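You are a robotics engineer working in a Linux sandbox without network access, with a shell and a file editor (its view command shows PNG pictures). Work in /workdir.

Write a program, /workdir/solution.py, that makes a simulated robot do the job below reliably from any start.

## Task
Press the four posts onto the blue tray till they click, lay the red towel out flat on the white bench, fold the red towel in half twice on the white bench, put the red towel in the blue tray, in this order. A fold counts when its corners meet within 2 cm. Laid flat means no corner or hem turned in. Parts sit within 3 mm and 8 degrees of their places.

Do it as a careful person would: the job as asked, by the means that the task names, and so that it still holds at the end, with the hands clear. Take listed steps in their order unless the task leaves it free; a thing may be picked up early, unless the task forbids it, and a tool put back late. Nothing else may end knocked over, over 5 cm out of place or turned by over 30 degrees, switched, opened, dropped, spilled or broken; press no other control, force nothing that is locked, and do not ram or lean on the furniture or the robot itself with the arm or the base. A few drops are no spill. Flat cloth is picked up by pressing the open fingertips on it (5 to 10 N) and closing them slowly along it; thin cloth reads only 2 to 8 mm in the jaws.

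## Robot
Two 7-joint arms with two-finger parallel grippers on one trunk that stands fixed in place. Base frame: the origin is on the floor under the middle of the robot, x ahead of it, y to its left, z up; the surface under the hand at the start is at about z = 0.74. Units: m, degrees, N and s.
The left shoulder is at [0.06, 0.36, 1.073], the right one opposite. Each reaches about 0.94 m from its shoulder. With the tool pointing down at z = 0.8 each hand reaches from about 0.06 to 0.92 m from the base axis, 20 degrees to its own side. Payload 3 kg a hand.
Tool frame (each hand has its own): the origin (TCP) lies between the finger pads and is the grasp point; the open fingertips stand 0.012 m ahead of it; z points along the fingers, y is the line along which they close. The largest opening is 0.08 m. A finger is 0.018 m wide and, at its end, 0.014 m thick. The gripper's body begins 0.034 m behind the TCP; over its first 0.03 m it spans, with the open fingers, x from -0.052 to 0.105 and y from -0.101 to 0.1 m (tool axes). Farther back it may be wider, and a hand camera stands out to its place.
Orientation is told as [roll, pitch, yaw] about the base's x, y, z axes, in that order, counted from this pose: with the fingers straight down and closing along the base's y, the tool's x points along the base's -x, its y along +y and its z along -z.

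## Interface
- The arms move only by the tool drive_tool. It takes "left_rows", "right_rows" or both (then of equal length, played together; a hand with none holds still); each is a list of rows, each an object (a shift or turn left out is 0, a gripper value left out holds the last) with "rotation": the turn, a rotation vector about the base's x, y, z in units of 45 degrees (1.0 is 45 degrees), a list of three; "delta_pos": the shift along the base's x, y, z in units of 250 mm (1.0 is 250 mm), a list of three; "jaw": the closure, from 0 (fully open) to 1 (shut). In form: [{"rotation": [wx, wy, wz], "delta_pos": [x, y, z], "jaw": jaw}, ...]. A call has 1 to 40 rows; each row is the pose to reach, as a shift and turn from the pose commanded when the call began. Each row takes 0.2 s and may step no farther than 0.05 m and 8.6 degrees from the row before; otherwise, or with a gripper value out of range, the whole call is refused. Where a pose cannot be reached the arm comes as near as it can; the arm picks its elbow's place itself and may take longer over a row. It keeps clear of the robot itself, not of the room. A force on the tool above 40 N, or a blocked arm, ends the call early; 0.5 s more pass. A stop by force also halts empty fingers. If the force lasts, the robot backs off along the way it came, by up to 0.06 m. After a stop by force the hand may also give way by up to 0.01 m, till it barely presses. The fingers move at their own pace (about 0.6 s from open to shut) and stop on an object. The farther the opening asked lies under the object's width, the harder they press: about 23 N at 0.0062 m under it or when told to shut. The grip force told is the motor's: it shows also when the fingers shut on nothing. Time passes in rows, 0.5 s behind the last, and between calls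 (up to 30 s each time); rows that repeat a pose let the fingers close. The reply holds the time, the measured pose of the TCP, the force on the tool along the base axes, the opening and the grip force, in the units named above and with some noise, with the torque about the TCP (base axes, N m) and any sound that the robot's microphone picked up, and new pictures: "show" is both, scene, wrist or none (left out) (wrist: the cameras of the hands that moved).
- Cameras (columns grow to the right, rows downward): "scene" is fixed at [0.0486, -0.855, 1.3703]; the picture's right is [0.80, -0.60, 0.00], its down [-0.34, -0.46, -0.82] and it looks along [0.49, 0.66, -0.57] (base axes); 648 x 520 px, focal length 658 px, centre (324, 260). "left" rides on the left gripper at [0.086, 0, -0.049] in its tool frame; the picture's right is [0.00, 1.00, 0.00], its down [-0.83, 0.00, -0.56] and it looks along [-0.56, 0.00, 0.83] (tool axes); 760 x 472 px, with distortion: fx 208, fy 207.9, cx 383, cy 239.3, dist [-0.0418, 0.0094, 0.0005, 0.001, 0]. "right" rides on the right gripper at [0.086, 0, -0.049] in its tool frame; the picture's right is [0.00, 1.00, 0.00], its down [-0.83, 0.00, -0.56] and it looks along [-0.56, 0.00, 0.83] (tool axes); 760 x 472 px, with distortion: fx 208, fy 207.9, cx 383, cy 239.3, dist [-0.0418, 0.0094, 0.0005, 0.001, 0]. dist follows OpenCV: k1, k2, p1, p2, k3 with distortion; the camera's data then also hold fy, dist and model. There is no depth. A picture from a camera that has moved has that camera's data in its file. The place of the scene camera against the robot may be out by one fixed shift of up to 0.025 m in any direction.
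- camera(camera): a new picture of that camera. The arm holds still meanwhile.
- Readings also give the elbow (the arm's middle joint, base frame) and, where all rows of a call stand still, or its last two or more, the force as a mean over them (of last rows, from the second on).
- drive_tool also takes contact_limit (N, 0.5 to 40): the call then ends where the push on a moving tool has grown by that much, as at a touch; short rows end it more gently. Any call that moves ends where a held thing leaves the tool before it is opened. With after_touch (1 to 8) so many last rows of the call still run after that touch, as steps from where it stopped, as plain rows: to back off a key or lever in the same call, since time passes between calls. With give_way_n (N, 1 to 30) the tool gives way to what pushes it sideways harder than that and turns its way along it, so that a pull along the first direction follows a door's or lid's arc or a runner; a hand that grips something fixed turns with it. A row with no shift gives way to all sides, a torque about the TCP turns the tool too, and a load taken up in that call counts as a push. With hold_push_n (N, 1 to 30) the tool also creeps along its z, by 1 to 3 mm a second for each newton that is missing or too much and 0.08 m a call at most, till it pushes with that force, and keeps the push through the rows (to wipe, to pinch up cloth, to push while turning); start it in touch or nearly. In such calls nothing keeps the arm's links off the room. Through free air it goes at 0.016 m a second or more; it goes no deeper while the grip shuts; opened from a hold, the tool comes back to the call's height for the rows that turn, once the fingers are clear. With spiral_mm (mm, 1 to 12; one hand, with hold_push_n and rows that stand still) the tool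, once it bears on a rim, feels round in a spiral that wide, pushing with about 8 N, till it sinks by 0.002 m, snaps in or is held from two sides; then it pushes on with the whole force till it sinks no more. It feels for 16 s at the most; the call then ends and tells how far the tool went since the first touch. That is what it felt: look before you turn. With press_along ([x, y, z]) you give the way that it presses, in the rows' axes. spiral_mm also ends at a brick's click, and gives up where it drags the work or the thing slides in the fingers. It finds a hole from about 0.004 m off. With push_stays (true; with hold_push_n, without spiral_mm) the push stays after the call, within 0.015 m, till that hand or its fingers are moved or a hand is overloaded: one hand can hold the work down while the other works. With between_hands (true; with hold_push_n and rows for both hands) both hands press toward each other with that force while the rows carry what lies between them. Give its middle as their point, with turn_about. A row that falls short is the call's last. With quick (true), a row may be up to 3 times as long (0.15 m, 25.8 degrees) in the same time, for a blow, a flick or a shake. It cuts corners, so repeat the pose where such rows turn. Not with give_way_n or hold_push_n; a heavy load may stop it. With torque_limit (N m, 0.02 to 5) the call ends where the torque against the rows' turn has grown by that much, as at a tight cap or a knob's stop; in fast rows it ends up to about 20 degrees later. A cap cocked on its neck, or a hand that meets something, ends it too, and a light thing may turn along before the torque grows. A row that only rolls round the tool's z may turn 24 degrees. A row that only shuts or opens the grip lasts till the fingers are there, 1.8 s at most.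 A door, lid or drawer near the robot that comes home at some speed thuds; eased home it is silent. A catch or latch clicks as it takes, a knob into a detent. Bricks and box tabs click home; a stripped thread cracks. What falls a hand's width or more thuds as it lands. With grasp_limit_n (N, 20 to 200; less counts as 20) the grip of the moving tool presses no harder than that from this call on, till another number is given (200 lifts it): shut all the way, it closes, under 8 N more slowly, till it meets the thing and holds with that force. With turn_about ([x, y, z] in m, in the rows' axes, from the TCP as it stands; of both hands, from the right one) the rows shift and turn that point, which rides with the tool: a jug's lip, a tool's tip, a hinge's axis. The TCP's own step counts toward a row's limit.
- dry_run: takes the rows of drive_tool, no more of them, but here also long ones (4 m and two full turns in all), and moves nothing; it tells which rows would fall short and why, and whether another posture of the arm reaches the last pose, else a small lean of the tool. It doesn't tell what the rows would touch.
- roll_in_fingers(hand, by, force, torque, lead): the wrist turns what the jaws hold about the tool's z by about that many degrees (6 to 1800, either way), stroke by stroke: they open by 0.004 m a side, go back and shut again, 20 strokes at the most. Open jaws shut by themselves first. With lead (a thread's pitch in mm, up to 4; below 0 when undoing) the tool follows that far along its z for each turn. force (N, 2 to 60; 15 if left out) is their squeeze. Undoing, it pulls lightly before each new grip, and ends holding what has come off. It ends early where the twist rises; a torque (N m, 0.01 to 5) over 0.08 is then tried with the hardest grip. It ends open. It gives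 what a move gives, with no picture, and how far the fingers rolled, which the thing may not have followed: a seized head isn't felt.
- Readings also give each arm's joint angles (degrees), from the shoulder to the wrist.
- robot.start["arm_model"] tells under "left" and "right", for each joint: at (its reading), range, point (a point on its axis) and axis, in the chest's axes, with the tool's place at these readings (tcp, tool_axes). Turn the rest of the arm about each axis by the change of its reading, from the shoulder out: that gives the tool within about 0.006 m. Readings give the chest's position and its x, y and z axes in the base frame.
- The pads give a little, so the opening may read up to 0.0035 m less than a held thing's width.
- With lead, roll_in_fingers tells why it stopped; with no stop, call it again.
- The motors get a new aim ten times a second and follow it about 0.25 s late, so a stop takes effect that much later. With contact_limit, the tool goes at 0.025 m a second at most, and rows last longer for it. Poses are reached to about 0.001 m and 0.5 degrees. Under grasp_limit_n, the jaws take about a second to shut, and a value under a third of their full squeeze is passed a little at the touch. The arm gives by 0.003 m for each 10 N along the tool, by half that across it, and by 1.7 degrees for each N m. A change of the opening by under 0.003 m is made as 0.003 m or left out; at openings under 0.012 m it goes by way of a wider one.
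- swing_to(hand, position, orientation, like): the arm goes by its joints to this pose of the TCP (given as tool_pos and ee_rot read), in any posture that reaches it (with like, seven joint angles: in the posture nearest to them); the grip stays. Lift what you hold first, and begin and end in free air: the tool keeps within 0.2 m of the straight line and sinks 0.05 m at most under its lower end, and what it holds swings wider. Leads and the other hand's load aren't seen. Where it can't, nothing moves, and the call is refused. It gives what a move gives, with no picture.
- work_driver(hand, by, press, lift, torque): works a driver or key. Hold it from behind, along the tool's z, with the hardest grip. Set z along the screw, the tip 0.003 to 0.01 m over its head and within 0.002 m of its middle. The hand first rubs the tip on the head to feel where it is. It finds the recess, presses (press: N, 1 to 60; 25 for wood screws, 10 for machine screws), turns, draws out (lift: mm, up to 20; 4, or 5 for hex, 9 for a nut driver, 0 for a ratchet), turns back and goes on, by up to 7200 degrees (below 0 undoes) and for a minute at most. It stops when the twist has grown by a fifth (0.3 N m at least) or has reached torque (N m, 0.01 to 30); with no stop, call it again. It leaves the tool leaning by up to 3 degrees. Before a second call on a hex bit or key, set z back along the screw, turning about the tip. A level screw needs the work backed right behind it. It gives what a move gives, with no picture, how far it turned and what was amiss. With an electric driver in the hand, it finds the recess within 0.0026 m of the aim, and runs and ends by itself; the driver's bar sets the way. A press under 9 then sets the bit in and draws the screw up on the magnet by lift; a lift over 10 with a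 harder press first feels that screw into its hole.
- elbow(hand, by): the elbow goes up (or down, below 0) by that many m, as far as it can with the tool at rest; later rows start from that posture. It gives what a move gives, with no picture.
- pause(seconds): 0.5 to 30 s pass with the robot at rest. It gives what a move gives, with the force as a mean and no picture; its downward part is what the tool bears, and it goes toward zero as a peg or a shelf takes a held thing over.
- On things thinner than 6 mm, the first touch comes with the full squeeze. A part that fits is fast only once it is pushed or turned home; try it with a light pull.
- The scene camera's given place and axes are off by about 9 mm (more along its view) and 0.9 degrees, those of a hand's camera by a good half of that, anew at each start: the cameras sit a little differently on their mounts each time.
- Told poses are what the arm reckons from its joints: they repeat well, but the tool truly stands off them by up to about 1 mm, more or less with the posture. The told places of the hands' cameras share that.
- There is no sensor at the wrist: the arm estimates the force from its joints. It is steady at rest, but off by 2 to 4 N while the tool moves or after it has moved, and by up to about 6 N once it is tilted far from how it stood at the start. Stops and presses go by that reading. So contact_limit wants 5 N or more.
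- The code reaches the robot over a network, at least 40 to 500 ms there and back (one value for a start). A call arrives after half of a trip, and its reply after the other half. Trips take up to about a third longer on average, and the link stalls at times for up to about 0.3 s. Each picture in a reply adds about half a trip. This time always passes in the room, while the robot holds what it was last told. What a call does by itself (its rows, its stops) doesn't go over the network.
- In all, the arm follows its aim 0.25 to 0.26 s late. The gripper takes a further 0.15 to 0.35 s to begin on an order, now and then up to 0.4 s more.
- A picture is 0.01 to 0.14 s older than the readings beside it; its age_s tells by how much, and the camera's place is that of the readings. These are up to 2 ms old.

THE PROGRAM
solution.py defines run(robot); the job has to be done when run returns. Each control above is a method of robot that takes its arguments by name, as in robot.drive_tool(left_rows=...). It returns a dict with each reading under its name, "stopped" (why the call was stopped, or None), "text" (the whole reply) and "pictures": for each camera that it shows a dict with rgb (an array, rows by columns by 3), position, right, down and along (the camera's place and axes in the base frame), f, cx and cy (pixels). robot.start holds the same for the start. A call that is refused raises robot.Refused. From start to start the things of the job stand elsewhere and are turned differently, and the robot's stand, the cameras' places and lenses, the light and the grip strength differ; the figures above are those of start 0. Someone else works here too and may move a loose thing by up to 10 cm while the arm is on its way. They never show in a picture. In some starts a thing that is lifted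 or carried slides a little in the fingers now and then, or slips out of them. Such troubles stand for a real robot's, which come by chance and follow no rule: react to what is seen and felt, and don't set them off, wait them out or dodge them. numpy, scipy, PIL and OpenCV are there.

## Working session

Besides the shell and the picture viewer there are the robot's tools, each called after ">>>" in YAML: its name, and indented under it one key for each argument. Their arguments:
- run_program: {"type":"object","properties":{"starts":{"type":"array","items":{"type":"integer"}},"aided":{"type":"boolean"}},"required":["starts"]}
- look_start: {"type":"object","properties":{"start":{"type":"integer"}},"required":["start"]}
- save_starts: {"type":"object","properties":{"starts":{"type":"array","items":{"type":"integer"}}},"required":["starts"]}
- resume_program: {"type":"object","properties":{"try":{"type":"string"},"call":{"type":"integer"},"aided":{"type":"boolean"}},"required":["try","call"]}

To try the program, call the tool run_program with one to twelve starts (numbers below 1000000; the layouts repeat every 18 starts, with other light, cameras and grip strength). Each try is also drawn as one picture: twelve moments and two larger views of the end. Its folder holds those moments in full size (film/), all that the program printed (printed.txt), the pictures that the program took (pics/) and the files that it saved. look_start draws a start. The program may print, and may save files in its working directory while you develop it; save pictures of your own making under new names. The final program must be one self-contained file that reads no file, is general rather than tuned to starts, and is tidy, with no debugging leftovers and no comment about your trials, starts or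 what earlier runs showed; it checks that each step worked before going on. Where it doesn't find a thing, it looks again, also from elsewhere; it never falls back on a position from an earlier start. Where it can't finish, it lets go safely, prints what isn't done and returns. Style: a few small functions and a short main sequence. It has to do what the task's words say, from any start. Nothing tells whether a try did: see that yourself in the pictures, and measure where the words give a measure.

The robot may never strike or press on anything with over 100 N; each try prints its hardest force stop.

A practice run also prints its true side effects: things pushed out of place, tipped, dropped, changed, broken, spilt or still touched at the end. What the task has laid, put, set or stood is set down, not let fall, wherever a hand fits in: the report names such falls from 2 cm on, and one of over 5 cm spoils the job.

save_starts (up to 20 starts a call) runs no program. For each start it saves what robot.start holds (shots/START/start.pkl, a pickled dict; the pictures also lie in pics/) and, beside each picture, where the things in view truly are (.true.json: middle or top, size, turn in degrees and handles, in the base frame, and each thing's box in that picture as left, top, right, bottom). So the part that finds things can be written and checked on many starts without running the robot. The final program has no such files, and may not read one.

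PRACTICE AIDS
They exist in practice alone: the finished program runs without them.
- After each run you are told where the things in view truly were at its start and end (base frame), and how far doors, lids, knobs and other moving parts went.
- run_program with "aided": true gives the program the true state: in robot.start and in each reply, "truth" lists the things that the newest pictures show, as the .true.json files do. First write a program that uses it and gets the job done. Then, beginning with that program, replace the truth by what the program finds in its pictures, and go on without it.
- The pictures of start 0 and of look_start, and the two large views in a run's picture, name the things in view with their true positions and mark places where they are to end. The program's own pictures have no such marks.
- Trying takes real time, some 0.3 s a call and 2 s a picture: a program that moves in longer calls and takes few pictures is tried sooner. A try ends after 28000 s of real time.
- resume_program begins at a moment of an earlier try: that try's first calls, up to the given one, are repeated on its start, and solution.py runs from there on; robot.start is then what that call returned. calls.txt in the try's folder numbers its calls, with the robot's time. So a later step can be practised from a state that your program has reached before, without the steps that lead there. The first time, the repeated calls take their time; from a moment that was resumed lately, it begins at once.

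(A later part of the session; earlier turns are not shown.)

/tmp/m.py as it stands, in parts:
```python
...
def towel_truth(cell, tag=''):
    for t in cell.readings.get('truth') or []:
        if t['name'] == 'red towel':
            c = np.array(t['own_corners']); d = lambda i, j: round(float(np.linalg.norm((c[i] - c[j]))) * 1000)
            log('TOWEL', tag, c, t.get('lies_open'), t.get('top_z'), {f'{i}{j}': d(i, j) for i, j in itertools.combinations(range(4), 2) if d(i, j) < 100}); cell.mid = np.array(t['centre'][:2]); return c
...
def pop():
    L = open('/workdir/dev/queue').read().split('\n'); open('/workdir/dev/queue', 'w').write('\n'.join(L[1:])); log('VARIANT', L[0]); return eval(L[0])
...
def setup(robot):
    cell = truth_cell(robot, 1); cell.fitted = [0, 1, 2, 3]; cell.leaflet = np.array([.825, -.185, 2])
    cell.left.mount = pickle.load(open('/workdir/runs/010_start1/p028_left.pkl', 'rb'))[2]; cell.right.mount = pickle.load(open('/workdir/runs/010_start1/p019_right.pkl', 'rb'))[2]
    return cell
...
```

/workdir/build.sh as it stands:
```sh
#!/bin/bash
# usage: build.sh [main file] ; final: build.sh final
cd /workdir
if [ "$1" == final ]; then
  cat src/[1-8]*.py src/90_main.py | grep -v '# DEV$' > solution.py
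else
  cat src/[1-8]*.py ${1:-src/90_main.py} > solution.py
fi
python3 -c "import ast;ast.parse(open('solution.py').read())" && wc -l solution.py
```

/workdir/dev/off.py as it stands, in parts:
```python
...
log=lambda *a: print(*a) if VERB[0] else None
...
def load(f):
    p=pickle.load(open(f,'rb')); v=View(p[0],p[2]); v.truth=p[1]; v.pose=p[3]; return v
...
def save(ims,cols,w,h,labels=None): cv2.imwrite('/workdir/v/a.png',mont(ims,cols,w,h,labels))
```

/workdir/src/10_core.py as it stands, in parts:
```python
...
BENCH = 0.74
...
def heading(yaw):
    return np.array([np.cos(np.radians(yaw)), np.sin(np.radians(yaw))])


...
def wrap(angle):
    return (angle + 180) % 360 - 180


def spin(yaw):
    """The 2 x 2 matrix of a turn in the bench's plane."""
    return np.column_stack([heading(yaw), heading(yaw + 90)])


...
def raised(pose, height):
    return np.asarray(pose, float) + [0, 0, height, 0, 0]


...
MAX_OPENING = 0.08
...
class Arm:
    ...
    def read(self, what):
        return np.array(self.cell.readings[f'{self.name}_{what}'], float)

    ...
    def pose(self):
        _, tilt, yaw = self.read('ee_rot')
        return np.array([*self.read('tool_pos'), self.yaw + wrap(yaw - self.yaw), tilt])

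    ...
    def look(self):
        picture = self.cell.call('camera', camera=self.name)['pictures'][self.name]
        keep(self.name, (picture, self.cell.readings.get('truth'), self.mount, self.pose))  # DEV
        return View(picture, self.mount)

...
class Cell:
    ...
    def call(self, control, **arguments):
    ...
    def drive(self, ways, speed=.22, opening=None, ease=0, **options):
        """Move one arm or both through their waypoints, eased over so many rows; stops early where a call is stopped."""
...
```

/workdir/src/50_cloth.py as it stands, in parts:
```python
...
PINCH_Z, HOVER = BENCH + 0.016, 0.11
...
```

>>> resume_program:
  try: "011_start1"
  call: 161
  aided: true

```text
start 1: the program ran to its end; ended at 427 s after 43 calls; force stops 0; side effects: none; picture: runs/037_start1/film.png
truly, at the start (base frame, m): blue tray middle [0.63, -0.227, 0.755], turned 88.0 degrees; yellow post middle [0.491, 0.0, 0.75], turned -133.0 degrees; yellow post middle [0.749, 0.073, 0.75], turned 139.0 degrees; yellow post middle [0.622, 0.064, 0.75], turned -41.0 degrees; yellow post middle [0.4, -0.058, 0.75], turned 81.0 degrees; red towel middle [0.621, 0.287, 0.761], its own corners [[0.538, 0.173, 0.741], [0.605, 0.211, 0.742], [0.756, 0.262, 0.741], [0.588, 0.446, 0.741]], 24% lying open; white bench top [0.693, 0.17, 0.74], turned 90.0 degrees; towel tray top [0.63, -0.227, 0.745], turned 88.0 degrees; leaflet middle [0.914, -0.182, 0.873], turned -89.0 degrees
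truly, at the end (base frame, m): blue tray middle [0.631, -0.226, 0.755], turned 88.0 degrees; yellow post middle [0.782, -0.344, 0.784], turned -139.0 degrees; yellow post middle [0.474, -0.336, 0.784], turned 48.0 degrees; yellow post middle [0.48, -0.108, 0.784], turned 119.0 degrees; yellow post middle [0.788, -0.116, 0.784], turned 138.0 degrees; red towel middle [0.547, 0.138, 0.747], its own corners [[0.472, 0.251, 0.743], [0.469, 0.27, 0.745], [0.496, 0.282, 0.741], [0.467, 0.239, 0.757]], 27% lying open; white bench top [0.693, 0.17, 0.74], turned 90.0 degrees; towel tray top [0.631, -0.226, 0.745], turned 88.0 degrees; leaflet middle [0.914, -0.182, 0.873], turned -89.0 degrees
```

```bash
cd /workdir && grep -v "plan \|kept" runs/037_start1/log.txt | cut -c1-260 | head -120
```

```text
   1 TOWEL  [[0.762, 0.512, 0.747], [0.416, 0.498, 0.745], [0.423, -0.009, 0.749], [0.772, 0.007, 0.741]] 0.97 0.752 {}
   3   t 327.0 left [0.6794, 0.2495, 1.0572, -0.1, 24.9] F [-0.2, 0.0, -1.5] w 0.036 0.0 q [3.0, 34.0, 8.0, 70.0, -0.0, 101.0, 11.0]
   4 TOWEL seen [[0.762, 0.512, 0.747], [0.416, 0.498, 0.745], [0.423, -0.009, 0.749], [0.772, 0.007, 0.741]] 0.97 0.752 {}
   4 RECT [0.3416, 0.4941, 0.3419, 0.5065] 0.993 [0.0033, 0.003, 0.0076, 0.0059]
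   5 HOLD ['right', 'left'] [0.5976, 0.0185, 0.0, 270.9146] [0.4685, 0.2265, 0.0, 165.0] [0.5338, 1.8215]
  10   t 330.6 left [0.4422, 0.0161, 0.8663, 41.0, -0.1] F [1.0, 1.0, -0.1] w 0.036 0.1 q [19.0, 15.0, 22.0, 135.0, -11.0, 31.0, 91.0]
  13   t 333.9 right [0.7406, 0.0336, 0.8657, 136.4, 8.8] F [0.2, -0.6, 1.2] w 0.0364 0.1 q [22.0, 59.0, 17.0, 59.0, -26.0, 63.0, -94.0]
  13 DRY {'stopped': None, 'text': 'every row is in reach', 'every row is in reach': '', 'pictures': {}}
  15 AIM right 0 [0.0024, -0.0017] 0.0037
  16 AIM left 0 [-0.0032, -0.0042] 0.0001
  17   t 336.1 left [0.4392, 0.0116, 0.7906, -319.0, 0.0] F [1.6, -0.2, 0.1] w 0.054 0.1 q [24.0, 26.0, 16.0, 133.0, -19.0, 23.0, 97.0]
  17   t 336.1 right [0.7553, 0.0194, 0.7906, 136.2, 8.8] F [-0.5, 0.3, 0.8] w 0.0544 0.2 q [22.0, 69.0, 15.0, 53.0, -26.0, 59.0, -95.0]
  19   t 337.1 left [0.4393, 0.0114, 0.7613, -319.0, 0.0] F [0.5, -1.2, -1.1] w 0.054 0.1 q [26.0, 31.0, 14.0, 131.0, -21.0, 20.0, 99.0]
  19   t 337.1 right [0.7554, 0.0198, 0.7621, 136.2, 8.8] F [-0.6, -0.8, 0.6] w 0.0544 0.0 q [23.0, 72.0, 15.0, 50.0, -26.0, 58.0, -95.0]
  34   t 341.9 left [0.4415, 0.0103, 0.7537, -319.0, -0.2] F [3.9, -0.9, 7.4] w 0.0025 37.5 q [27.0, 32.0, 13.0, 130.0, -22.0, 19.0, 99.0]
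  34   t 341.9 right [0.7564, 0.0197, 0.7555, 136.3, 8.6] F [-3.8, -1.2, 5.8] w 0.0018 36.8 q [23.0, 74.0, 15.0, 48.0, -26.0, 58.0, -96.0]
  37   t 342.9 left [0.4384, 0.0118, 0.7637, -319.0, -0.1] F [4.8, -1.5, 0.0] w 0.0025 37.0 q [26.0, 30.0, 14.0, 132.0, -20.0, 20.0, 98.0]
  37   t 342.9 right [0.7539, 0.0192, 0.7622, 136.2, 8.6] F [-4.5, -0.7, -0.5] w 0.0018 37.2 q [23.0, 72.0, 15.0, 50.0, -26.0, 58.0, -95.0]
  37 PINCH ['right', 'left'] [0.0018, 0.0025]
  59   t 348.5 left [0.4195, 0.4015, 1.2618, -424.5, 0.4] F [0.5, -1.6, 0.0] w 0.0025 37.0 q [14.0, -36.0, -14.0, 123.0, -8.0, 92.0, -62.0]
  59   t 348.5 right [0.3434, 0.0982, 1.2627, 30.3, 0.2] F [-0.9, 1.0, -0.3] w 0.0018 37.0 q [28.0, -4.0, 28.0, 94.0, 2.0, 89.0, 27.0]
  60 TOWEL hung [[0.4, 0.057, 0.795], [0.457, 0.399, 0.782], [0.41, 0.421, 1.263], [0.33, 0.09, 1.257]] 0.12 1.269 {}
  82   t 355.3 left [0.6056, 0.3517, 0.8606, -425.2, -0.2] F [-0.4, -0.6, -1.8] w 0.0025 36.9 q [15.0, 19.0, -13.0, 128.0, 8.0, 33.0, -70.0]
  82   t 355.3 right [0.5247, 0.0495, 0.8614, 30.4, 0.0] F [0.0, 0.6, 0.5] w 0.0018 37.0 q [26.0, 30.0, 17.0, 112.0, -13.0, 41.0, 20.0]
  84 BELOW right [0.4292, 0.0467] [0.0187, -0.0182] 0.003
  86 BELOW left [0.4983, 0.3875] [-0.0011, -0.0092] 0.0035
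  86 TOWEL below [[0.431, 0.044, 0.741], [0.496, 0.391, 0.741], [0.596, 0.371, 0.862], [0.511, 0.041, 0.856]] 0.51 0.867 {}
 100   t 359.1 left [0.5054, 0.37, 0.764, -425.2, 0.1] F [0.1, -2.3, -0.4] w 0.0025 36.8 q [11.0, 24.0, -9.0, 145.0, 16.0, 12.0, -79.0]
 100   t 359.1 right [0.4458, 0.0574, 0.7637, 30.1, -0.2] F [-0.8, 3.9, 0.4] w 0.0018 37.2 q [32.0, 36.0, 13.0, 121.0, -18.0, 25.0, 30.0]
 121   t 365.7 left [0.5063, 0.3705, 0.7539, -424.7, 0.0] F [-1.1, 0.8, 2.8] w 0.0421 0.0 q [10.0, 26.0, -7.0, 144.0, 17.0, 11.0, -79.0]
 121   t 365.7 right [0.4462, 0.0562, 0.7549, 30.1, -0.1] F [-0.3, -1.4, 2.9] w 0.0418 0.0 q [33.0, 37.0, 13.0, 120.0, -18.0, 24.0, 30.0]
 124   t 367.5 left [0.506, 0.3706, 0.863, -425.0, 0.0] F [1.1, -0.1, -1.4] w 0.0425 0.1 q [16.0, 6.0, -16.0, 148.0, 4.0, 26.0, -69.0]
 124   t 367.5 right [0.4463, 0.0556, 0.8642, 30.1, 0.1] F [0.6, -0.8, -0.6] w 0.0418 0.1 q [29.0, 22.0, 18.0, 124.0, -12.0, 36.0, 25.0]
 128   t 369.7 right [0.4196, -0.2774, 1.0496, -0.2, 14.9] F [0.2, -0.9, -0.2] w 0.0418 0.0 q [9.0, -21.0, 2.0, 142.0, 4.0, 74.0, 10.0]
 131   t 372.3 left [0.6546, 0.1972, 0.9574, -359.9, 24.9] F [0.4, -0.6, -0.5] w 0.0425 0.0 q [26.0, 34.0, -16.0, 84.0, 13.0, 87.0, 7.0]
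 132 TOWEL seen [[0.428, 0.045, 0.741], [0.493, 0.389, 0.741], [0.486, 0.382, 0.757], [0.43, 0.043, 0.742]] 0.49 0.762 {'03': 3, '12': 19}
 132 RECT [0.2377, 0.3476, 0.2517, 0.3693] 1.0022 [0.0046, 0.0065, 0.0095, 0.0095]
 132 RECT [0.2377, 0.3476, 0.2517, 0.3693] 1.0022 [0.0046, 0.0065, 0.0095, 0.0095]
 133 HOLD ['right', 'left'] [0.5538, 0.036, 0.0, 257.1296] [0.4792, 0.138, 0.0, 180.0] [1.0446, 1.0555]
 137   t 375.5 left [0.4538, 0.0609, 0.8662, 33.8, 0.0] F [0.0, -0.1, -0.8] w 0.0425 0.0 q [54.0, 12.0, -16.0, 139.0, 7.0, 30.0, 66.0]
 140   t 378.8 right [0.6714, -0.0102, 0.8659, 126.9, -14.5] F [0.4, -0.6, 0.8] w 0.0418 0.1 q [6.0, 46.0, 27.0, 86.0, -6.0, 54.0, -98.0]
 140 DRY {'stopped': None, 'text': 'every row is in reach', 'every row is in reach': '', 'pictures': {}}
 141 AIM right 0 [-0.0027, 0.0093] 0.0039
 143 AIM left 0 [-0.0036, 0.0007] 0.0007
 145   t 381.0 left [0.4499, 0.0618, 0.7903, -326.3, 0.1] F [0.3, 1.0, -0.5] w 0.0724 0.0 q [50.0, 23.0, -11.0, 138.0, 14.0, 20.0, 61.0]
 145   t 381.0 right [0.652, 0.0208, 0.7904, 126.7, -14.5] F [-1.6, 0.9, 0.1] w 0.0716 0.1 q [10.0, 54.0, 25.0, 86.0, -8.0, 47.0, -95.0]
 146   t 382.0 left [0.4499, 0.0608, 0.7622, -326.3, 0.1] F [1.5, 0.5, -0.5] w 0.0724 0.0 q [49.0, 28.0, -9.0, 136.0, 15.0, 16.0, 60.0]
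 146   t 382.0 right [0.6523, 0.0211, 0.762, 126.8, -14.5] F [-0.4, -0.6, 0.8] w 0.0716 0.1 q [10.0, 57.0, 25.0, 84.0, -9.0, 45.0, -95.0]
 196   t 396.8 left [0.4522, 0.06, 0.7535, -326.0, -0.1] F [2.0, 0.3, 6.3] w 0.0047 11.8 q [48.0, 30.0, -8.0, 136.0, 16.0, 15.0, 60.0]
 196   t 396.8 right [0.6502, 0.0241, 0.7551, 126.9, -14.1] F [-1.4, 0.4, 7.4] w 0.0036 37.3 q [11.0, 58.0, 24.0, 84.0, -9.0, 44.0, -95.0]
 200   t 397.8 left [0.4522, 0.06, 0.7535, -326.0, -0.1] F [2.0, 0.3, 6.3] w 0.0047 12.3 q [48.0, 30.0, -8.0, 136.0, 16.0, 15.0, 60.0]
 200   t 397.8 right [0.6502, 0.0241, 0.7551, 126.9, -14.1] F [-1.4, 0.5, 7.4] w 0.0036 37.0 q [11.0, 58.0, 24.0, 84.0, -9.0, 44.0, -95.0]
 204   t 398.8 left [0.4489, 0.0617, 0.7635, -326.0, -0.1] F [5.7, -1.6, -1.9] w 0.0047 12.4 q [50.0, 28.0, -10.0, 136.0, 15.0, 17.0, 61.0]
 204   t 398.8 right [0.6492, 0.021, 0.7639, 126.5, -14.7] F [-5.5, 0.2, -0.8] w 0.0036 37.3 q [10.0, 56.0, 25.0, 85.0, -9.0, 45.0, -95.0]
 204 PINCH ['right', 'left'] [0.0036, 0.0047]
 223   t 402.6 left [0.3884, 0.2391, 1.1044, -403.3, 0.2] F [2.5, -3.3, -1.2] w 0.0043 10.6 q [45.0, -40.0, -22.0, 148.0, -14.0, 71.0, -10.0]
 223   t 402.6 right [0.3907, 0.037, 1.1048, 49.6, -15.1] F [-0.9, 0.9, -1.2] w 0.0036 37.2 q [13.0, -17.0, 36.0, 133.0, 14.0, 46.0, -9.0]
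 224 TOWEL hung [[0.375, 0.249, 1.086], [0.4, 0.247, 0.782], [0.415, 0.258, 0.786], [0.379, 0.249, 1.108]] 0.07 1.12 {'03': 22, '12': 19}
 247   t 407.8 left [0.5813, 0.2383, 0.8606, -403.3, 0.0] F [-0.8, -1.6, -0.6] w 0.0043 11.3 q [46.0, 21.0, -32.0, 130.0, 20.0, 34.0, -44.0]
 247   t 407.8 right [0.5781, 0.0369, 0.8612, 49.7, -15.1] F [-0.2, 1.7, -0.1] w 0.0036 37.2 q [15.0, 32.0, 21.0, 115.0, -18.0, 21.0, -1.0]
 248 BELOW right [0.4849, 0.0081] [0.027, -0.0056] 0.004
 250 BELOW left [0.4595, 0.243] [0.0016, -0.0169] 0.0035
 250 TOWEL below [[0.568, 0.248, 0.842], [0.459, 0.249, 0.744], [0.483, 0.264, 0.741], [0.572, 0.249, 0.865]] 0.27 0.876 {'03': 23, '12': 28}
 266   t 411.6 left [0.4795, 0.2243, 0.7641, -403.3, 0.0] F [1.8, -0.5, 0.2] w 0.0043 10.6 q [44.0, 25.0, -19.0, 144.0, 34.0, 14.0, -51.0]
 266   t 411.6 right [0.5026, 0.0291, 0.7637, 49.3, -14.7] F [-0.6, -0.8, 1.4] w 0.0036 37.0 q [28.0, 37.0, 10.0, 124.0, -25.0, 5.0, 10.0]
 299   t 419.6 left [0.4795, 0.224, 0.7548, -403.3, -0.2] F [-1.4, -1.4, 4.5] w 0.0598 0.1 q [42.0, 27.0, -17.0, 144.0, 36.0, 13.0, -52.0]
 299   t 419.6 right [0.5042, 0.031, 0.7564, 49.1, -14.6] F [-1.2, -0.3, 2.0] w 0.0605 0.0 q [28.0, 38.0, 10.0, 123.0, -25.0, 5.0, 10.0]
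 304   t 421.5 left [0.4785, 0.2247, 0.8635, -403.3, -0.1] F [-0.6, 0.0, 0.0] w 0.0601 0.1 q [56.0, 6.0, -37.0, 149.0, 9.0, 26.0, -32.0]
 304   t 421.5 right [0.4851, 0.0084, 0.8654, 49.3, -14.8] F [-2.2, -0.7, -0.1] w 0.0605 0.0 q [17.0, 20.0, 22.0, 134.0, -18.0, 13.0, 4.0]
 306   t 423.9 right [0.4198, -0.2775, 1.0497, -0.2, 14.9] F [0.1, 0.5, -0.6] w 0.0605 0.1 q [20.0, -21.0, -8.0, 142.0, 0.0, 74.0, 13.0]
 309   t 426.5 left [0.6357, 0.1381, 0.9579, -360.1, 24.9] F [1.6, 0.4, -1.4] w 0.0601 0.0 q [6.0, 34.0, 16.0, 86.0, 0.0, 85.0, 21.0]
 311 TOWEL seen [[0.472, 0.251, 0.743], [0.469, 0.27, 0.745], [0.496, 0.282, 0.741], [0.467, 0.239, 0.757]] 0.27 0.777 {'01': 19, '02': 39, '03': 19, '12': 30, '13': 33, '23': 54}
 311 RECT [0.1819, 0.2325, 0.1694, 0.2602] 1.0518 [0.0111, 0.0057, 0.002, 0.0116]
```

```bash
cd /workdir && ls runs/037_start1/*.pkl | xargs -n1 basename | tr '\n' ' '; python3 - <<'EOF'
exec(open('/workdir/dev/off.py').read())
ims=[];L=[]
for f in sorted(glob.glob('runs/037_start1/p*.pkl'))[1:]:
    v=load(f); ims.append(v.picture['rgb'][...,::-1].copy()); L.append(f[-14:])
save(ims,3,620,385,L)
EOF
```

```text
p001_left.pkl p002_right.pkl p003_left.pkl p004_scene.pkl p005_right.pkl p006_left.pkl p007_left.pkl p008_right.pkl p009_left.pkl p010_scene.pkl p011_right.pkl p012_left.pkl p013_left.pkl 
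```

View /workdir/v/a.png

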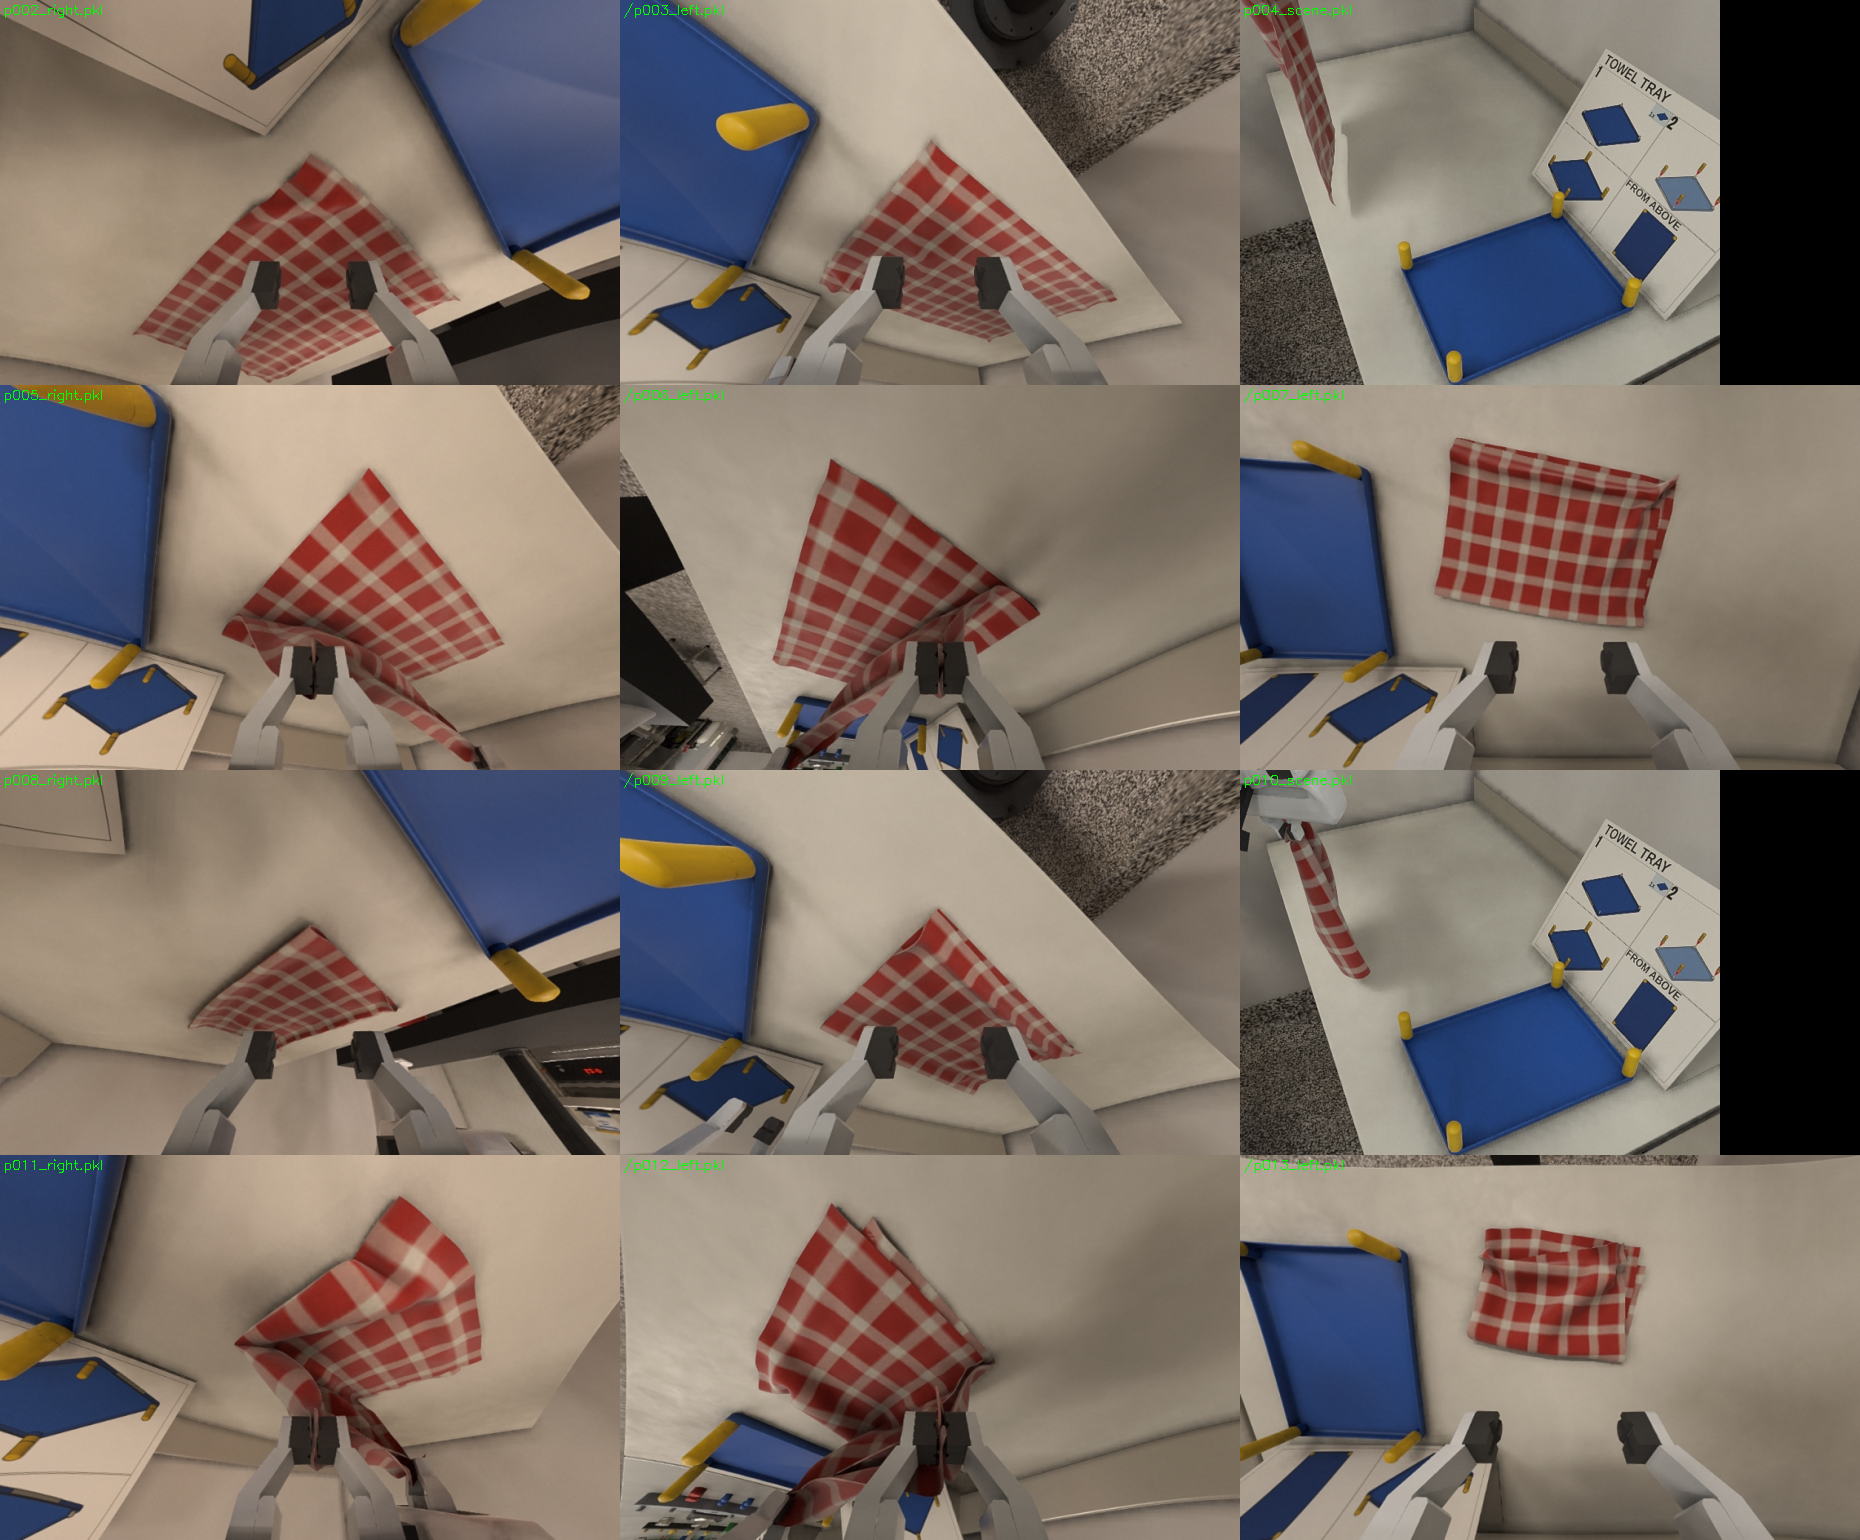

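```bash
cd /workdir && ls dev runs | tr '\n' ' '; echo; grep -H "VARIANT" runs/0[12]*/log.txt runs/03*/log.txt | cut -c1-220; cat dev/x_fold.py | head -120
```

```text
dev: all.sh base0.py feas.py fitik.py geo.py kin.py m_posts.py mont.py off.py old50.py old60.py pads.py queue show.py t1.py t2.py t3.py t4.py t5.py tA.py tB.py tcal.py tdiag.py tleaf.py tout.py tplan.py tshape.py tshow.py tvis.py vis.py wrist.py x1.py x2.py x3.py x4.py x_base.py x_fold.py  runs: 002_start0 003_start1 003_start4 004_start0 004_start10 004_start14 004_start16 004_start2 004_start4 004_start5 004_start7 005_start0 005_start1 005_start3 006_start0 006_start1 006_start2 006_start3 007_start0 007_start10 007_start16 007_start2 007_start3 007_start9 009_start27 009_start45 009_start9 010_start1 010_start11 010_start17 010_start2 010_start4 010_start7 011_start1 012_start1 013_start1 014_start1 015_start1 016_start1 017_start1 018_start1 019_start1 020_start1 021_start1 022_start1 023_start1 024_start1 025_start1 026_start1 027_start1 028_start1 029_start1 030_start1 031_start1 032_start1 033_start1 034_start1 035_start1 036_start1 037_start1 
runs/012_start1/log.txt: 118 VARIANT dict(kind='C', rim=.01)
runs/013_start1/log.txt:   1 VARIANT dict(kind='A', opening=.036)
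runs/014_start1/log.txt:   1 VARIANT dict(kind='B', rim=.01)
runs/015_start1/log.txt:   1 VARIANT dict(kind='A', inset=.02, opening=.036)
runs/016_start1/log.txt:   1 VARIANT dict(kind='A', inset=.018, opening=.028, turn=.55, over=.008)
runs/017_start1/log.txt:   1 VARIANT dict(kind='A', inset=.02, opening=.036, turn=1.3, height=.15, spread=.003)
runs/018_start1/log.txt:   4 VARIANT [(3,.028,0,.036,7),(3,.038,0,.044,7),(3,.02,0,.04,7),(3,.035,90,.036,7)]
runs/019_start1/log.txt:   1 VARIANT [(3,0),(2,1)],[(.02,0,.04,7),(.014,0,.036,7),(.022,20,.04,7),(.024,-35,.04,7),(.02,0,.055,7)]
runs/020_start1/log.txt:   1 VARIANT [(3,0),(2,1)],[(.024,35,.04,7),(.022,-20,.04,7),(.028,0,.06,7),(.028,0,.036,4),(.014,0,.036,7)]
runs/021_start1/log.txt:   1 VARIANT [(3,0),(2,1)],[(.014,0,.036,7),(.028,0,.036,10),(.01,0,.03,7),(.02,0,.04,10),(.02,0,.04,4)]
runs/022_start1/log.txt:   1 VARIANT dict()
runs/023_start1/log.txt:   1 VARIANT dict(end=110, push=None, z1=.006, skews=(35,20,0))
runs/024_start1/log.txt:   1 VARIANT dict(end=160, height=.15, skews=(-20,20,0))
runs/025_start1/log.txt:   1 VARIANT mid_fold, dict()
runs/026_start1/log.txt:   1 VARIANT z_fold, dict()
runs/027_start1/log.txt:   1 VARIANT mid_fold, dict(way=1, opening=.05, shift=.006)
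runs/028_start1/log.txt:  93 VARIANT mid_two, dict(hands=1)
runs/029_start1/log.txt:   1 VARIANT mid_two, dict(hands=2)
runs/030_start1/log.txt:   1 VARIANT layers, dict(tests=[('B',.014,.087,.04,7),('B',.014,.087,.07,7)])
runs/031_start1/log.txt:   1 VARIANT layers, dict(tests=[('B',.014,.087,.045,15),('B',.014,.087,.045,3)])
runs/032_start1/log.txt:   1 VARIANT layers, dict(tests=[('C',.022,.087,.06,7),('C',.012,.087,.04,7)])
runs/033_start1/log.txt:   1 VARIANT layers, dict(tests=[('A',.022,.022,.07,7),('A',.015,.015,.05,7)])
def corner_grip(c, k, mid=None):
    out = -unit(unit(c[(k + 1) % 4, :2] - c[k, :2]) + unit(c[k - 1, :2] - c[k, :2])) if mid is None else unit(c[k, :2] - mid)
    return c[k, :2] - .02 * out, bearing(out)
def relay(cell, c, pairs, zone):
    for i, j in pairs:
        plans, way = plan_hang(cell, [corner_grip(c, i), corner_grip(c, j)], cell.mid, zone)
        log('pair', i, j, way, plans and [p[0] for p in plans.values()])
        if plans: break
    cell.left.park(); cell.right.park()
    hang_and_lay(cell, plans, way, zone); let_go(cell, plans)
    return top(cell, zone + TOWEL / 2, 'laid')
def order(c):
    """near right, far right, far left, near left"""
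    k = np.argsort(c[:, 1]); r = sorted(k[:2], key=lambda i: c[i, 0]); l = sorted(k[2:], key=lambda i: -c[i, 0])
    return c[[*r, *l], :2]
def arc(a, b, height, z1):
    ts = np.linspace(0, np.pi, 9)[1:]
    return [a + (b - a) * (1 - np.cos(t)) / 2 + [0, 0, height * np.sin(t), 0, 0] for t in ts]
def pinch_corners(cell, poses, outs, ks, inset, opening, skews=(20, -20, 0, 35)):
    todo = dict(poses)
    for n, skew in enumerate(skews):
        c = scene(cell) if n else None; grips = {}
        for arm, p in todo.items():
            tip = p[:2] + inset * heading(outs[arm])
            if n: tip = min(c[:, :2], key=lambda q: np.linalg.norm(q - tip))
            s = skew * arm.side
            grips[arm] = leaning(arm, tip - inset * heading(outs[arm] + s), p[2], p[3] + s)
        pinch(cell, grips, opening); log('PINCH', skew, [a.read('grip_width') for a in grips])
        todo = {a: p for a, p in todo.items() if not holds_cloth(a)}
        if not todo: return True
        cell.drive({a: [raised(a.pose, .035)] for a in todo}, opening=opening)
def fold_one(cell, c, height=.125, z1=.008, opening=.04, over=0, push=3, inset=.021, end=135, spread=0, skews=(20, -20, 0, 35), speed=.12):
    q = order(c); choices = {}; outs = {}
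    for arm, far, near, other in ((cell.right, q[1], q[0], q[2]), (cell.left, q[2], q[3], q[1])):
        u, v = unit(near - far), unit(other - far); out = outs[arm] = bearing(-u - v); turn = arm.side * (end - 45)
        ways = []
        for flip in (0, 180):
            a = leaning(arm, far - inset * heading(out), PINCH_Z, out + flip)
            b = leaning(arm, near - inset * heading(out + turn) + over * u - spread * v, PINCH_Z + z1, out + flip + turn)
            ways.append([above(arm, a), a, *arc(a, b, height, z1), above(arm, b)])
        choices[arm] = ways, 0
    plans = plan_together(choices)
    cell.left.park(); cell.right.park(); hover(plans)
    ok = pinch_corners(cell, {a: p[2][1] for a, p in plans.items()}, outs, None, inset, opening, skews)
    log('FOLD1', ok, [p[2][-2] for p in plans.values()])
    cell.drive({a: arc(a.pose, p[2][-2], height, z1) for a, p in plans.items()}, speed=speed); gaps(scene(cell, 'fold 1 held'))
    let_go(cell, plans, push=push)
    c = top(cell, q.mean(0) - [.08, 0], 'fold 1', .27); gaps(c)
    return c, q
def gaps(c):
    d = lambda i, j: round(float(np.linalg.norm((c[i] - c[j])[:2])) * 1000)
    log('GAPS', {f'{i}{j}': d(i, j) for i, j in itertools.combinations(range(4), 2) if d(i, j) < 120}, 'z', c[:, 2])
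def fold_two(cell, c, kind='B', tilts=(15, 50), opening=.05, inset=.012, height=.17, z1=.012, across=.08, push=7):
    q = order(c); left, right = q[2:].mean(0), q[:2].mean(0); u = unit(right - left); v = spin(90) @ u
    arm = cell.left; ways, extra = [], []
    for flip, ease in itertools.product((0, 180), (1, .66, .33, 0)):
        yaw = bearing(-u if kind == 'B' else v) + flip; s = np.cos(np.radians(flip)) * ease * (kind == 'B')
        a = np.array([*(left + inset * u + across * v), PINCH_Z + .001, yaw, tilts[0] * s]); b = np.array([*(right - inset * u + across * v), PINCH_Z + z1, yaw, -tilts[1] * s])
        ways.append([above(arm, a), a, *arc(a, b, height, z1), above(arm, b)]); extra.append(3 * (1 - ease))
    plans = plan_together({arm: (ways, extra)}); hover(plans); way = plans[arm][2]
    ok = pinch(cell, {arm: way[1]}, opening, push)
    log('FOLD2', kind, ok, way[1], way[-2])
    arm.move(way[2:-1], speed=.12); scene(cell, 'fold 2 held')
    let_go(cell, plans)
    c = top(cell, right - .12 * u + .08 * v, 'fold 2', .25); gaps(c)
    return c, right, u, v
def carry(cell, c, u, v, opening=.06, inset=.02, across=.06, push=7):
    arm = cell.right; spot = c[:, :2].mean(0) - inset * u + across * v; ways = []
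    for flip, end in itertools.product((0, 180), (90, -90)):
        a = leaning(arm, spot, PINCH_Z + .004, bearing(u) + flip); d = heading(cell.tray[2] + end); yaw = a[3] + wrap(bearing(d) - bearing(u))
        side = spin(90) @ d * (across - .08)
        ways.append([above(arm, a), a, raised(a, .05), leaning(arm, spot - .05 * u, 1.06, a[3], 45),
                     *(leaning(arm, cell.tray[:2] + side + s * d, PINCH_Z + .005 + h, yaw, 10 + 100 * h) for s, h in ((-.13, .3), (-.13, .24), (-.02, .12), (.08, .025), (.1, .008)))])
    plans = plan_together({arm: (ways, 0)}); cell.left.park(); hover(plans); way = plans[arm][2]
    ok = pinch(cell, {arm: way[1]}, opening, push); log('CARRY', ok)
    arm.move(way[2:5], speed=.15); gaps(scene(cell, 'carried')); arm.move(way[5:], speed=.12); let_go(cell, plans)
    arm.look_at(cell.tray[:2], .3, tilts=(25, 15, 0)); gaps(towel_truth(cell, 'in tray'))
def mid_fold(cell, c, opening=.04, inset=.014, way=-1, push=None, shift=0, lift=.21, speed=.12, stretch=0):
    q = order(c); choices = {}; v = unit(q[2] + q[3] - q[0] - q[1]); u = spin(-90) @ v
    x0 = .47 if way < 0 else .66
    for arm, spot in ((cell.right, (q[0] + q[1]) / 2 + inset * v + shift * u), (cell.left, (q[2] + q[3]) / 2 - inset * v + shift * u)):
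        ways = []
        for flip in (0, 180):
            a = leaning(arm, spot, PINCH_Z, bearing(v) + flip); y = spot[1] + arm.side * stretch
            P = lambda back, h: leaning(arm, np.array([x0 - way * back, y]), PINCH_Z + h, a[3])
            ways.append([above(arm, a), a, raised(a, lift), P(.23, lift), P(.2, .17), P(.12, .1), P(.04, .02), P(0, .004)])
        choices[arm] = ways, 0
    plans = plan_together(choices)
    cell.left.park(); cell.right.park(); hover(plans)
    ok = pinch(cell, {a: p[2][1] for a, p in plans.items()}, opening); log('FOLD1', ok)
    cell.drive({a: p[2][2:4] for a, p in plans.items()}, speed=.15); gaps(scene(cell, 'hung'))
    cell.drive({a: p[2][4:] for a, p in plans.items()}, speed=speed); gaps(scene(cell, 'held'))
    cell.drive({a: [a.pose] for a in plans}, opening=.03); cell.drive({a: [raised(a.pose, .035), above(a, a.pose)] for a in plans}, speed=.12)
    c = top(cell, np.array([.56, q[:, 1].mean()]), 'fold 1', .27); gaps(c)
    return c, q
def z_fold(cell, c, opening=.04, inset=.02, x0=.45, push=3, drop=.345):
    q = order(c); choices = {}; outs = {}
    for arm, near, far, other in ((cell.right, q[0], q[1], q[3]), (cell.left, q[3], q[2], q[0])):
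        out = outs[arm] = bearing(unit(near - far) + unit(near - other))
        a = leaning(arm, near - inset * heading(out), PINCH_Z, out + 180); a[3] = wrap(a[3]); y = a[1]
        P = lambda x, h: leaning(arm, np.array([x0 + x, y]), PINCH_Z + h, a[3], 22 + 100 * h)
        choices[arm] = [[above(arm, a), a, P(.08, .2), P(.06, drop + .03), P(-.02, drop + .02), P(0, drop - .005), P(.15, drop - .14), P(.18, .16), P(.15, .14), P(.08, .1), P(.03, .04), P(.014, .008)]], 0
    plans = plan_together(choices)
    cell.left.park(); cell.right.park(); hover(plans)
    ok = pinch_corners(cell, {a: p[2][1] for a, p in plans.items()}, outs, None, inset, opening, (0, 20, -20)); log('FOLD1', ok)
    cell.drive({a: p[2][2:5] for a, p in plans.items()}, speed=.15); gaps(scene(cell, 'hung'))
    cell.drive({a: p[2][5:-2] for a, p in plans.items()}, speed=.12); cell.left.look(); cell.right.look(); c = scene(cell, 'half')
    low = sorted(sorted(c, key=lambda p: p[2])[:2], key=lambda p: p[1]); ends = {}
    for (a, p), tip in zip(plans.items(), low):
        e = leaning(a, tip[:2] - inset * heading(outs[a]), PINCH_Z + .006, p[2][1][3]); ends[a] = [e + [.016, 0, .035, 0, 0], e]
    cell.drive(ends, speed=.1); gaps(scene(cell, 'held'))
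    let_go(cell, plans, push=push)
    c = top(cell, np.array([.56, q[:, 1].mean()]), 'fold 1', .27); gaps(c)
    return c, q
def trail_way(arm, end, d, yaw, length, z0=0):
    steps = [(length + .09, length + .03), (length + .06, length + .002), (length - .03, length - .04), (.045, .025), (0, .004)]
    return [leaning(arm, end - back * d, PINCH_Z + z0 + h, yaw) for back, h in steps]
def mid_two(cell, c, hands=2, opening=.04, push=7, inset=.014, yend=.0, shift=0, lean=12):
    q = order(c); left, right = q[2:].mean(0), q[:2].mean(0); v = unit(left - right); u = spin(-90) @ v; m = (left + right) / 2 + shift * v
    if (cell.mid - m) @ u > 0: u = -u
```

```bash
cd /workdir && cut -c1-150 runs/037_start1/calls.txt | tail -46
```

```text
159 322.4 s swing_to
160 325.5 s swing_to
161 325.6 s camera
162 327.0 s swing_to
163 327.1 s camera
164 330.6 s swing_to
165 333.9 s swing_to
166 334.1 s dry_run
167 334.1 s camera
168 334.4 s camera
169 336.1 s drive_tool
170 337.1 s drive_tool
171 341.9 s drive_tool
172 342.9 s drive_tool
173 348.5 s drive_tool
174 348.6 s camera
175 355.3 s drive_tool
176 355.4 s camera
177 355.7 s camera
178 359.1 s drive_tool
179 365.7 s drive_tool
180 367.5 s drive_tool
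181 369.7 s swing_to
182 372.3 s swing_to
183 372.4 s camera
184 375.5 s swing_to
185 378.8 s swing_to
186 378.9 s dry_run
187 379.1 s camera
188 379.3 s camera
189 381.0 s drive_tool
190 382.0 s drive_tool
191 396.8 s drive_tool
192 397.8 s drive_tool
193 398.8 s drive_tool
194 402.6 s drive_tool
195 402.7 s camera
196 407.8 s drive_tool
197 407.9 s camera
198 408.2 s camera
199 411.6 s drive_tool
200 419.6 s drive_tool
201 421.5 s drive_tool
202 423.9 s swing_to
203 426.5 s swing_to
204 426.6 s camera
```

```bash
cd /workdir && cat > dev/x5.py <<'EOF'
def stacks(cell):
    c = towel_truth(cell); return {cell.right: c[[0, 3]], cell.left: c[[1, 2]]}
def report(cell, tag, outs, pic=True):
    if pic:
        for arm in outs: arm.look()
    S = stacks(cell)
    for arm, out in outs.items():
        rel = np.c_[(S[arm][:, :2] - arm.pose[:2]) @ spin(out), S[arm][:, 2] - BENCH]
        log('REL', tag, arm.name, (1000 * rel).round(), 'h', round(1000 * (arm.pose[2] - BENCH)), 'w', arm.read('grip_width'))
def jaws(cell, arms, openings, **o):
    cell.call('drive_tool', **{f'{a.name}_rows': [{'jaw': float(1 - w / MAX_OPENING)} for w in openings] for a in arms}, **o)
def cycle(cell, outs, inset, opening, rel_h, rel_w, press, skew=0):
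    cell.left.look(); S = stacks(cell); grips = {}
    for arm, out in outs.items():
        tip = S[arm][:, :2].mean(0); grips[arm] = np.array([*(tip - inset * heading(out)), PINCH_Z, arm.pose[3] + wrap(out + 180 - arm.pose[3]), 0])
    cell.drive({a: [raised(g, .05), raised(g, .006)] for a, g in grips.items()}, opening=opening, speed=.1); report(cell, 'before', outs)
    jaws(cell, grips, [opening] * 3 + [*np.linspace(opening, 0, 8), 0], hold_push_n=6); report(cell, 'closed', outs)
    cell.drive({a: [raised(g, .03), raised(g, .12) - [*(.06 * heading(165)), 0, 0, 0]] for a, g in grips.items()}, speed=.1); report(cell, 'lifted', outs)
    cell.drive({a: [raised(g, .035) - [*(.025 * heading(165)), 0, 0, 0], raised(g, rel_h)] for a, g in grips.items()}, speed=.1); report(cell, 'down', outs)
    if press: jaws(cell, grips, [0] * 3 + [*np.linspace(.012, rel_w, 4)], hold_push_n=press)
    else: cell.drive({a: [raised(g, rel_h)] for a, g in grips.items()}, opening=rel_w)
    report(cell, 'opened', outs)
    cell.drive({a: [raised(g, .06)] for a, g in grips.items()}, speed=.1); report(cell, 'away', outs)
def experiment(robot):
    cell = setup(robot); outs = {cell.right: 213., cell.left: 123.}
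    for arm in outs: arm.yaw = arm.pose[3]
    for v in pop(): log('CYCLE', v); cycle(cell, outs, *v)
EOF
cat > dev/grid.py <<'EOF'
exec(open('/workdir/dev/off.py').read())
fs=sorted(glob.glob(sys.argv[1])); skip=eval(sys.argv[3]) if len(sys.argv)>3 else None
if skip: fs=[f for k,f in enumerate(fs) if skip(k)]
ims=[cv2.cvtColor(pickle.load(open(f,'rb'))[0]['rgb'],cv2.COLOR_RGB2BGR)[170:440,240:530] for f in fs]
save(ims,int(sys.argv[2]),310,290,[f[-14:] for f in fs])
EOF
echo "[(.031,.072,.004,.04,0),(.024,.056,.004,.04,0)]" > dev/queue; cat dev/x_base.py dev/x5.py > /tmp/m.py; ./build.sh /tmp/m.py
```

```text
1311 solution.py
```

>>> resume_program:
  try: "037_start1"
  call: 180
  aided: true

```text
start 1: the program ran to its end; ended at 409 s after 38 calls; force stops 0; side effects: none; picture: runs/038_start1/film.png
truly, at the start (base frame, m): blue tray middle [0.63, -0.227, 0.755], turned 88.0 degrees; yellow post middle [0.491, 0.0, 0.75], turned -133.0 degrees; yellow post middle [0.749, 0.073, 0.75], turned 139.0 degrees; yellow post middle [0.622, 0.064, 0.75], turned -41.0 degrees; yellow post middle [0.4, -0.058, 0.75], turned 81.0 degrees; red towel middle [0.621, 0.287, 0.761], its own corners [[0.538, 0.173, 0.741], [0.605, 0.211, 0.742], [0.756, 0.262, 0.741], [0.588, 0.446, 0.741]], 24% lying open; white bench top [0.693, 0.17, 0.74], turned 90.0 degrees; towel tray top [0.63, -0.227, 0.745], turned 88.0 degrees; leaflet middle [0.914, -0.182, 0.873], turned -89.0 degrees
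truly, at the end (base frame, m): blue tray middle [0.631, -0.226, 0.755], turned 88.0 degrees; yellow post middle [0.782, -0.344, 0.784], turned -139.0 degrees; yellow post middle [0.474, -0.336, 0.784], turned 48.0 degrees; yellow post middle [0.48, -0.108, 0.784], turned 119.0 degrees; yellow post middle [0.788, -0.116, 0.784], turned 138.0 degrees; red towel middle [0.533, 0.185, 0.746], its own corners [[0.407, 0.038, 0.741], [0.457, 0.372, 0.741], [0.447, 0.374, 0.751], [0.423, 0.034, 0.746]], 43% lying open; white bench top [0.693, 0.17, 0.74], turned 90.0 degrees; towel tray top [0.631, -0.226, 0.745], turned 88.0 degrees
```

```bash
cd /workdir && grep "REL\|CYCLE\|Error\|stop" runs/038_start1/log.txt | cut -c1-200; python3 - <<'EOF'
exec(open('/workdir/dev/off.py').read())
fs=sorted(glob.glob('runs/038_start1/p*.pkl')); fs=[f for k,f in enumerate(fs) if k%13]
R=[f for f in fs if 'right' in f]; Lf=[f for f in fs if 'left' in f]; fs=R[:6]+Lf[:6]+R[6:]+Lf[6:]
ims=[cv2.cvtColor(pickle.load(open(f,'rb'))[0]['rgb'],cv2.COLOR_RGB2BGR)[170:440,240:530] for f in fs]
save(ims,6,310,290,[f[-14:] for f in fs])
EOF
```

```text
 193 CYCLE (0.031, 0.072, 0.004, 0.04, 0)
 207 REL before right [[31.0, -1.0, 1.0], [30.0, 2.0, 2.0]] h 22 w 0.0716
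 207 REL before left [[32.0, -5.0, 1.0], [30.0, 5.0, 17.0]] h 22 w 0.0724
 306 REL closed right [[27.0, -3.0, 5.0], [15.0, 2.0, 1.0]] h 14 w 0.0043
 306 REL closed left [[17.0, -0.0, 3.0], [18.0, 1.0, 13.0]] h 14 w 0.0032
 330 REL lifted right [[27.0, -3.0, 123.0], [16.0, 1.0, 119.0]] h 133 w 0.0043
 330 REL lifted left [[17.0, -0.0, 123.0], [18.0, 0.0, 132.0]] h 132 w 0.0032
 355 REL down right [[27.0, -3.0, 12.0], [15.0, 1.0, 7.0]] h 21 w 0.0043
 355 REL down left [[17.0, -0.0, 11.0], [18.0, 1.0, 20.0]] h 21 w 0.0032
 375 REL opened right [[30.0, -18.0, 1.0], [16.0, 10.0, 3.0]] h 18 w 0.0403
 375 REL opened left [[18.0, 10.0, 7.0], [19.0, 22.0, 17.0]] h 19 w 0.0403
 387 REL away right [[37.0, -17.0, 1.0], [23.0, 8.0, 4.0]] h 76 w 0.0403
 387 REL away left [[33.0, 19.0, 1.0], [34.0, 17.0, 18.0]] h 76 w 0.0403
 387 CYCLE (0.024, 0.056, 0.004, 0.04, 0)
 397 REL before right [[32.0, -11.0, 1.0], [17.0, 14.0, 4.0]] h 22 w 0.0562
 397 REL before left [[23.0, 2.0, 1.0], [25.0, -0.0, 18.0]] h 22 w 0.0562
 437 REL closed right [[32.0, 7.0, 3.0], [18.0, 5.0, 8.0]] h 14 w 0.0047
 437 REL closed left [[17.0, -0.0, 10.0], [10.0, 11.0, 30.0]] h 14 w 0.0032
 469 REL lifted right [[32.0, 6.0, 122.0], [17.0, 5.0, 128.0]] h 133 w 0.0047
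 469 REL lifted left [[17.0, 1.0, 130.0], [10.0, 12.0, 150.0]] h 133 w 0.0032
 497 REL down right [[32.0, 6.0, 9.0], [17.0, 4.0, 15.0]] h 21 w 0.0047
 497 REL down left [[17.0, -1.0, 18.0], [10.0, 11.0, 38.0]] h 21 w 0.0032
 516 REL opened right [[39.0, -2.0, 1.0], [30.0, 8.0, 11.0]] h 19 w 0.0396
 516 REL opened left [[14.0, 4.0, 1.0], [16.0, 20.0, 16.0]] h 19 w 0.0403
 532 REL away right [[47.0, -4.0, 1.0], [36.0, 8.0, 6.0]] h 76 w 0.0396
 532 REL away left [[27.0, 16.0, 1.0], [34.0, 23.0, 11.0]] h 76 w 0.0403
```

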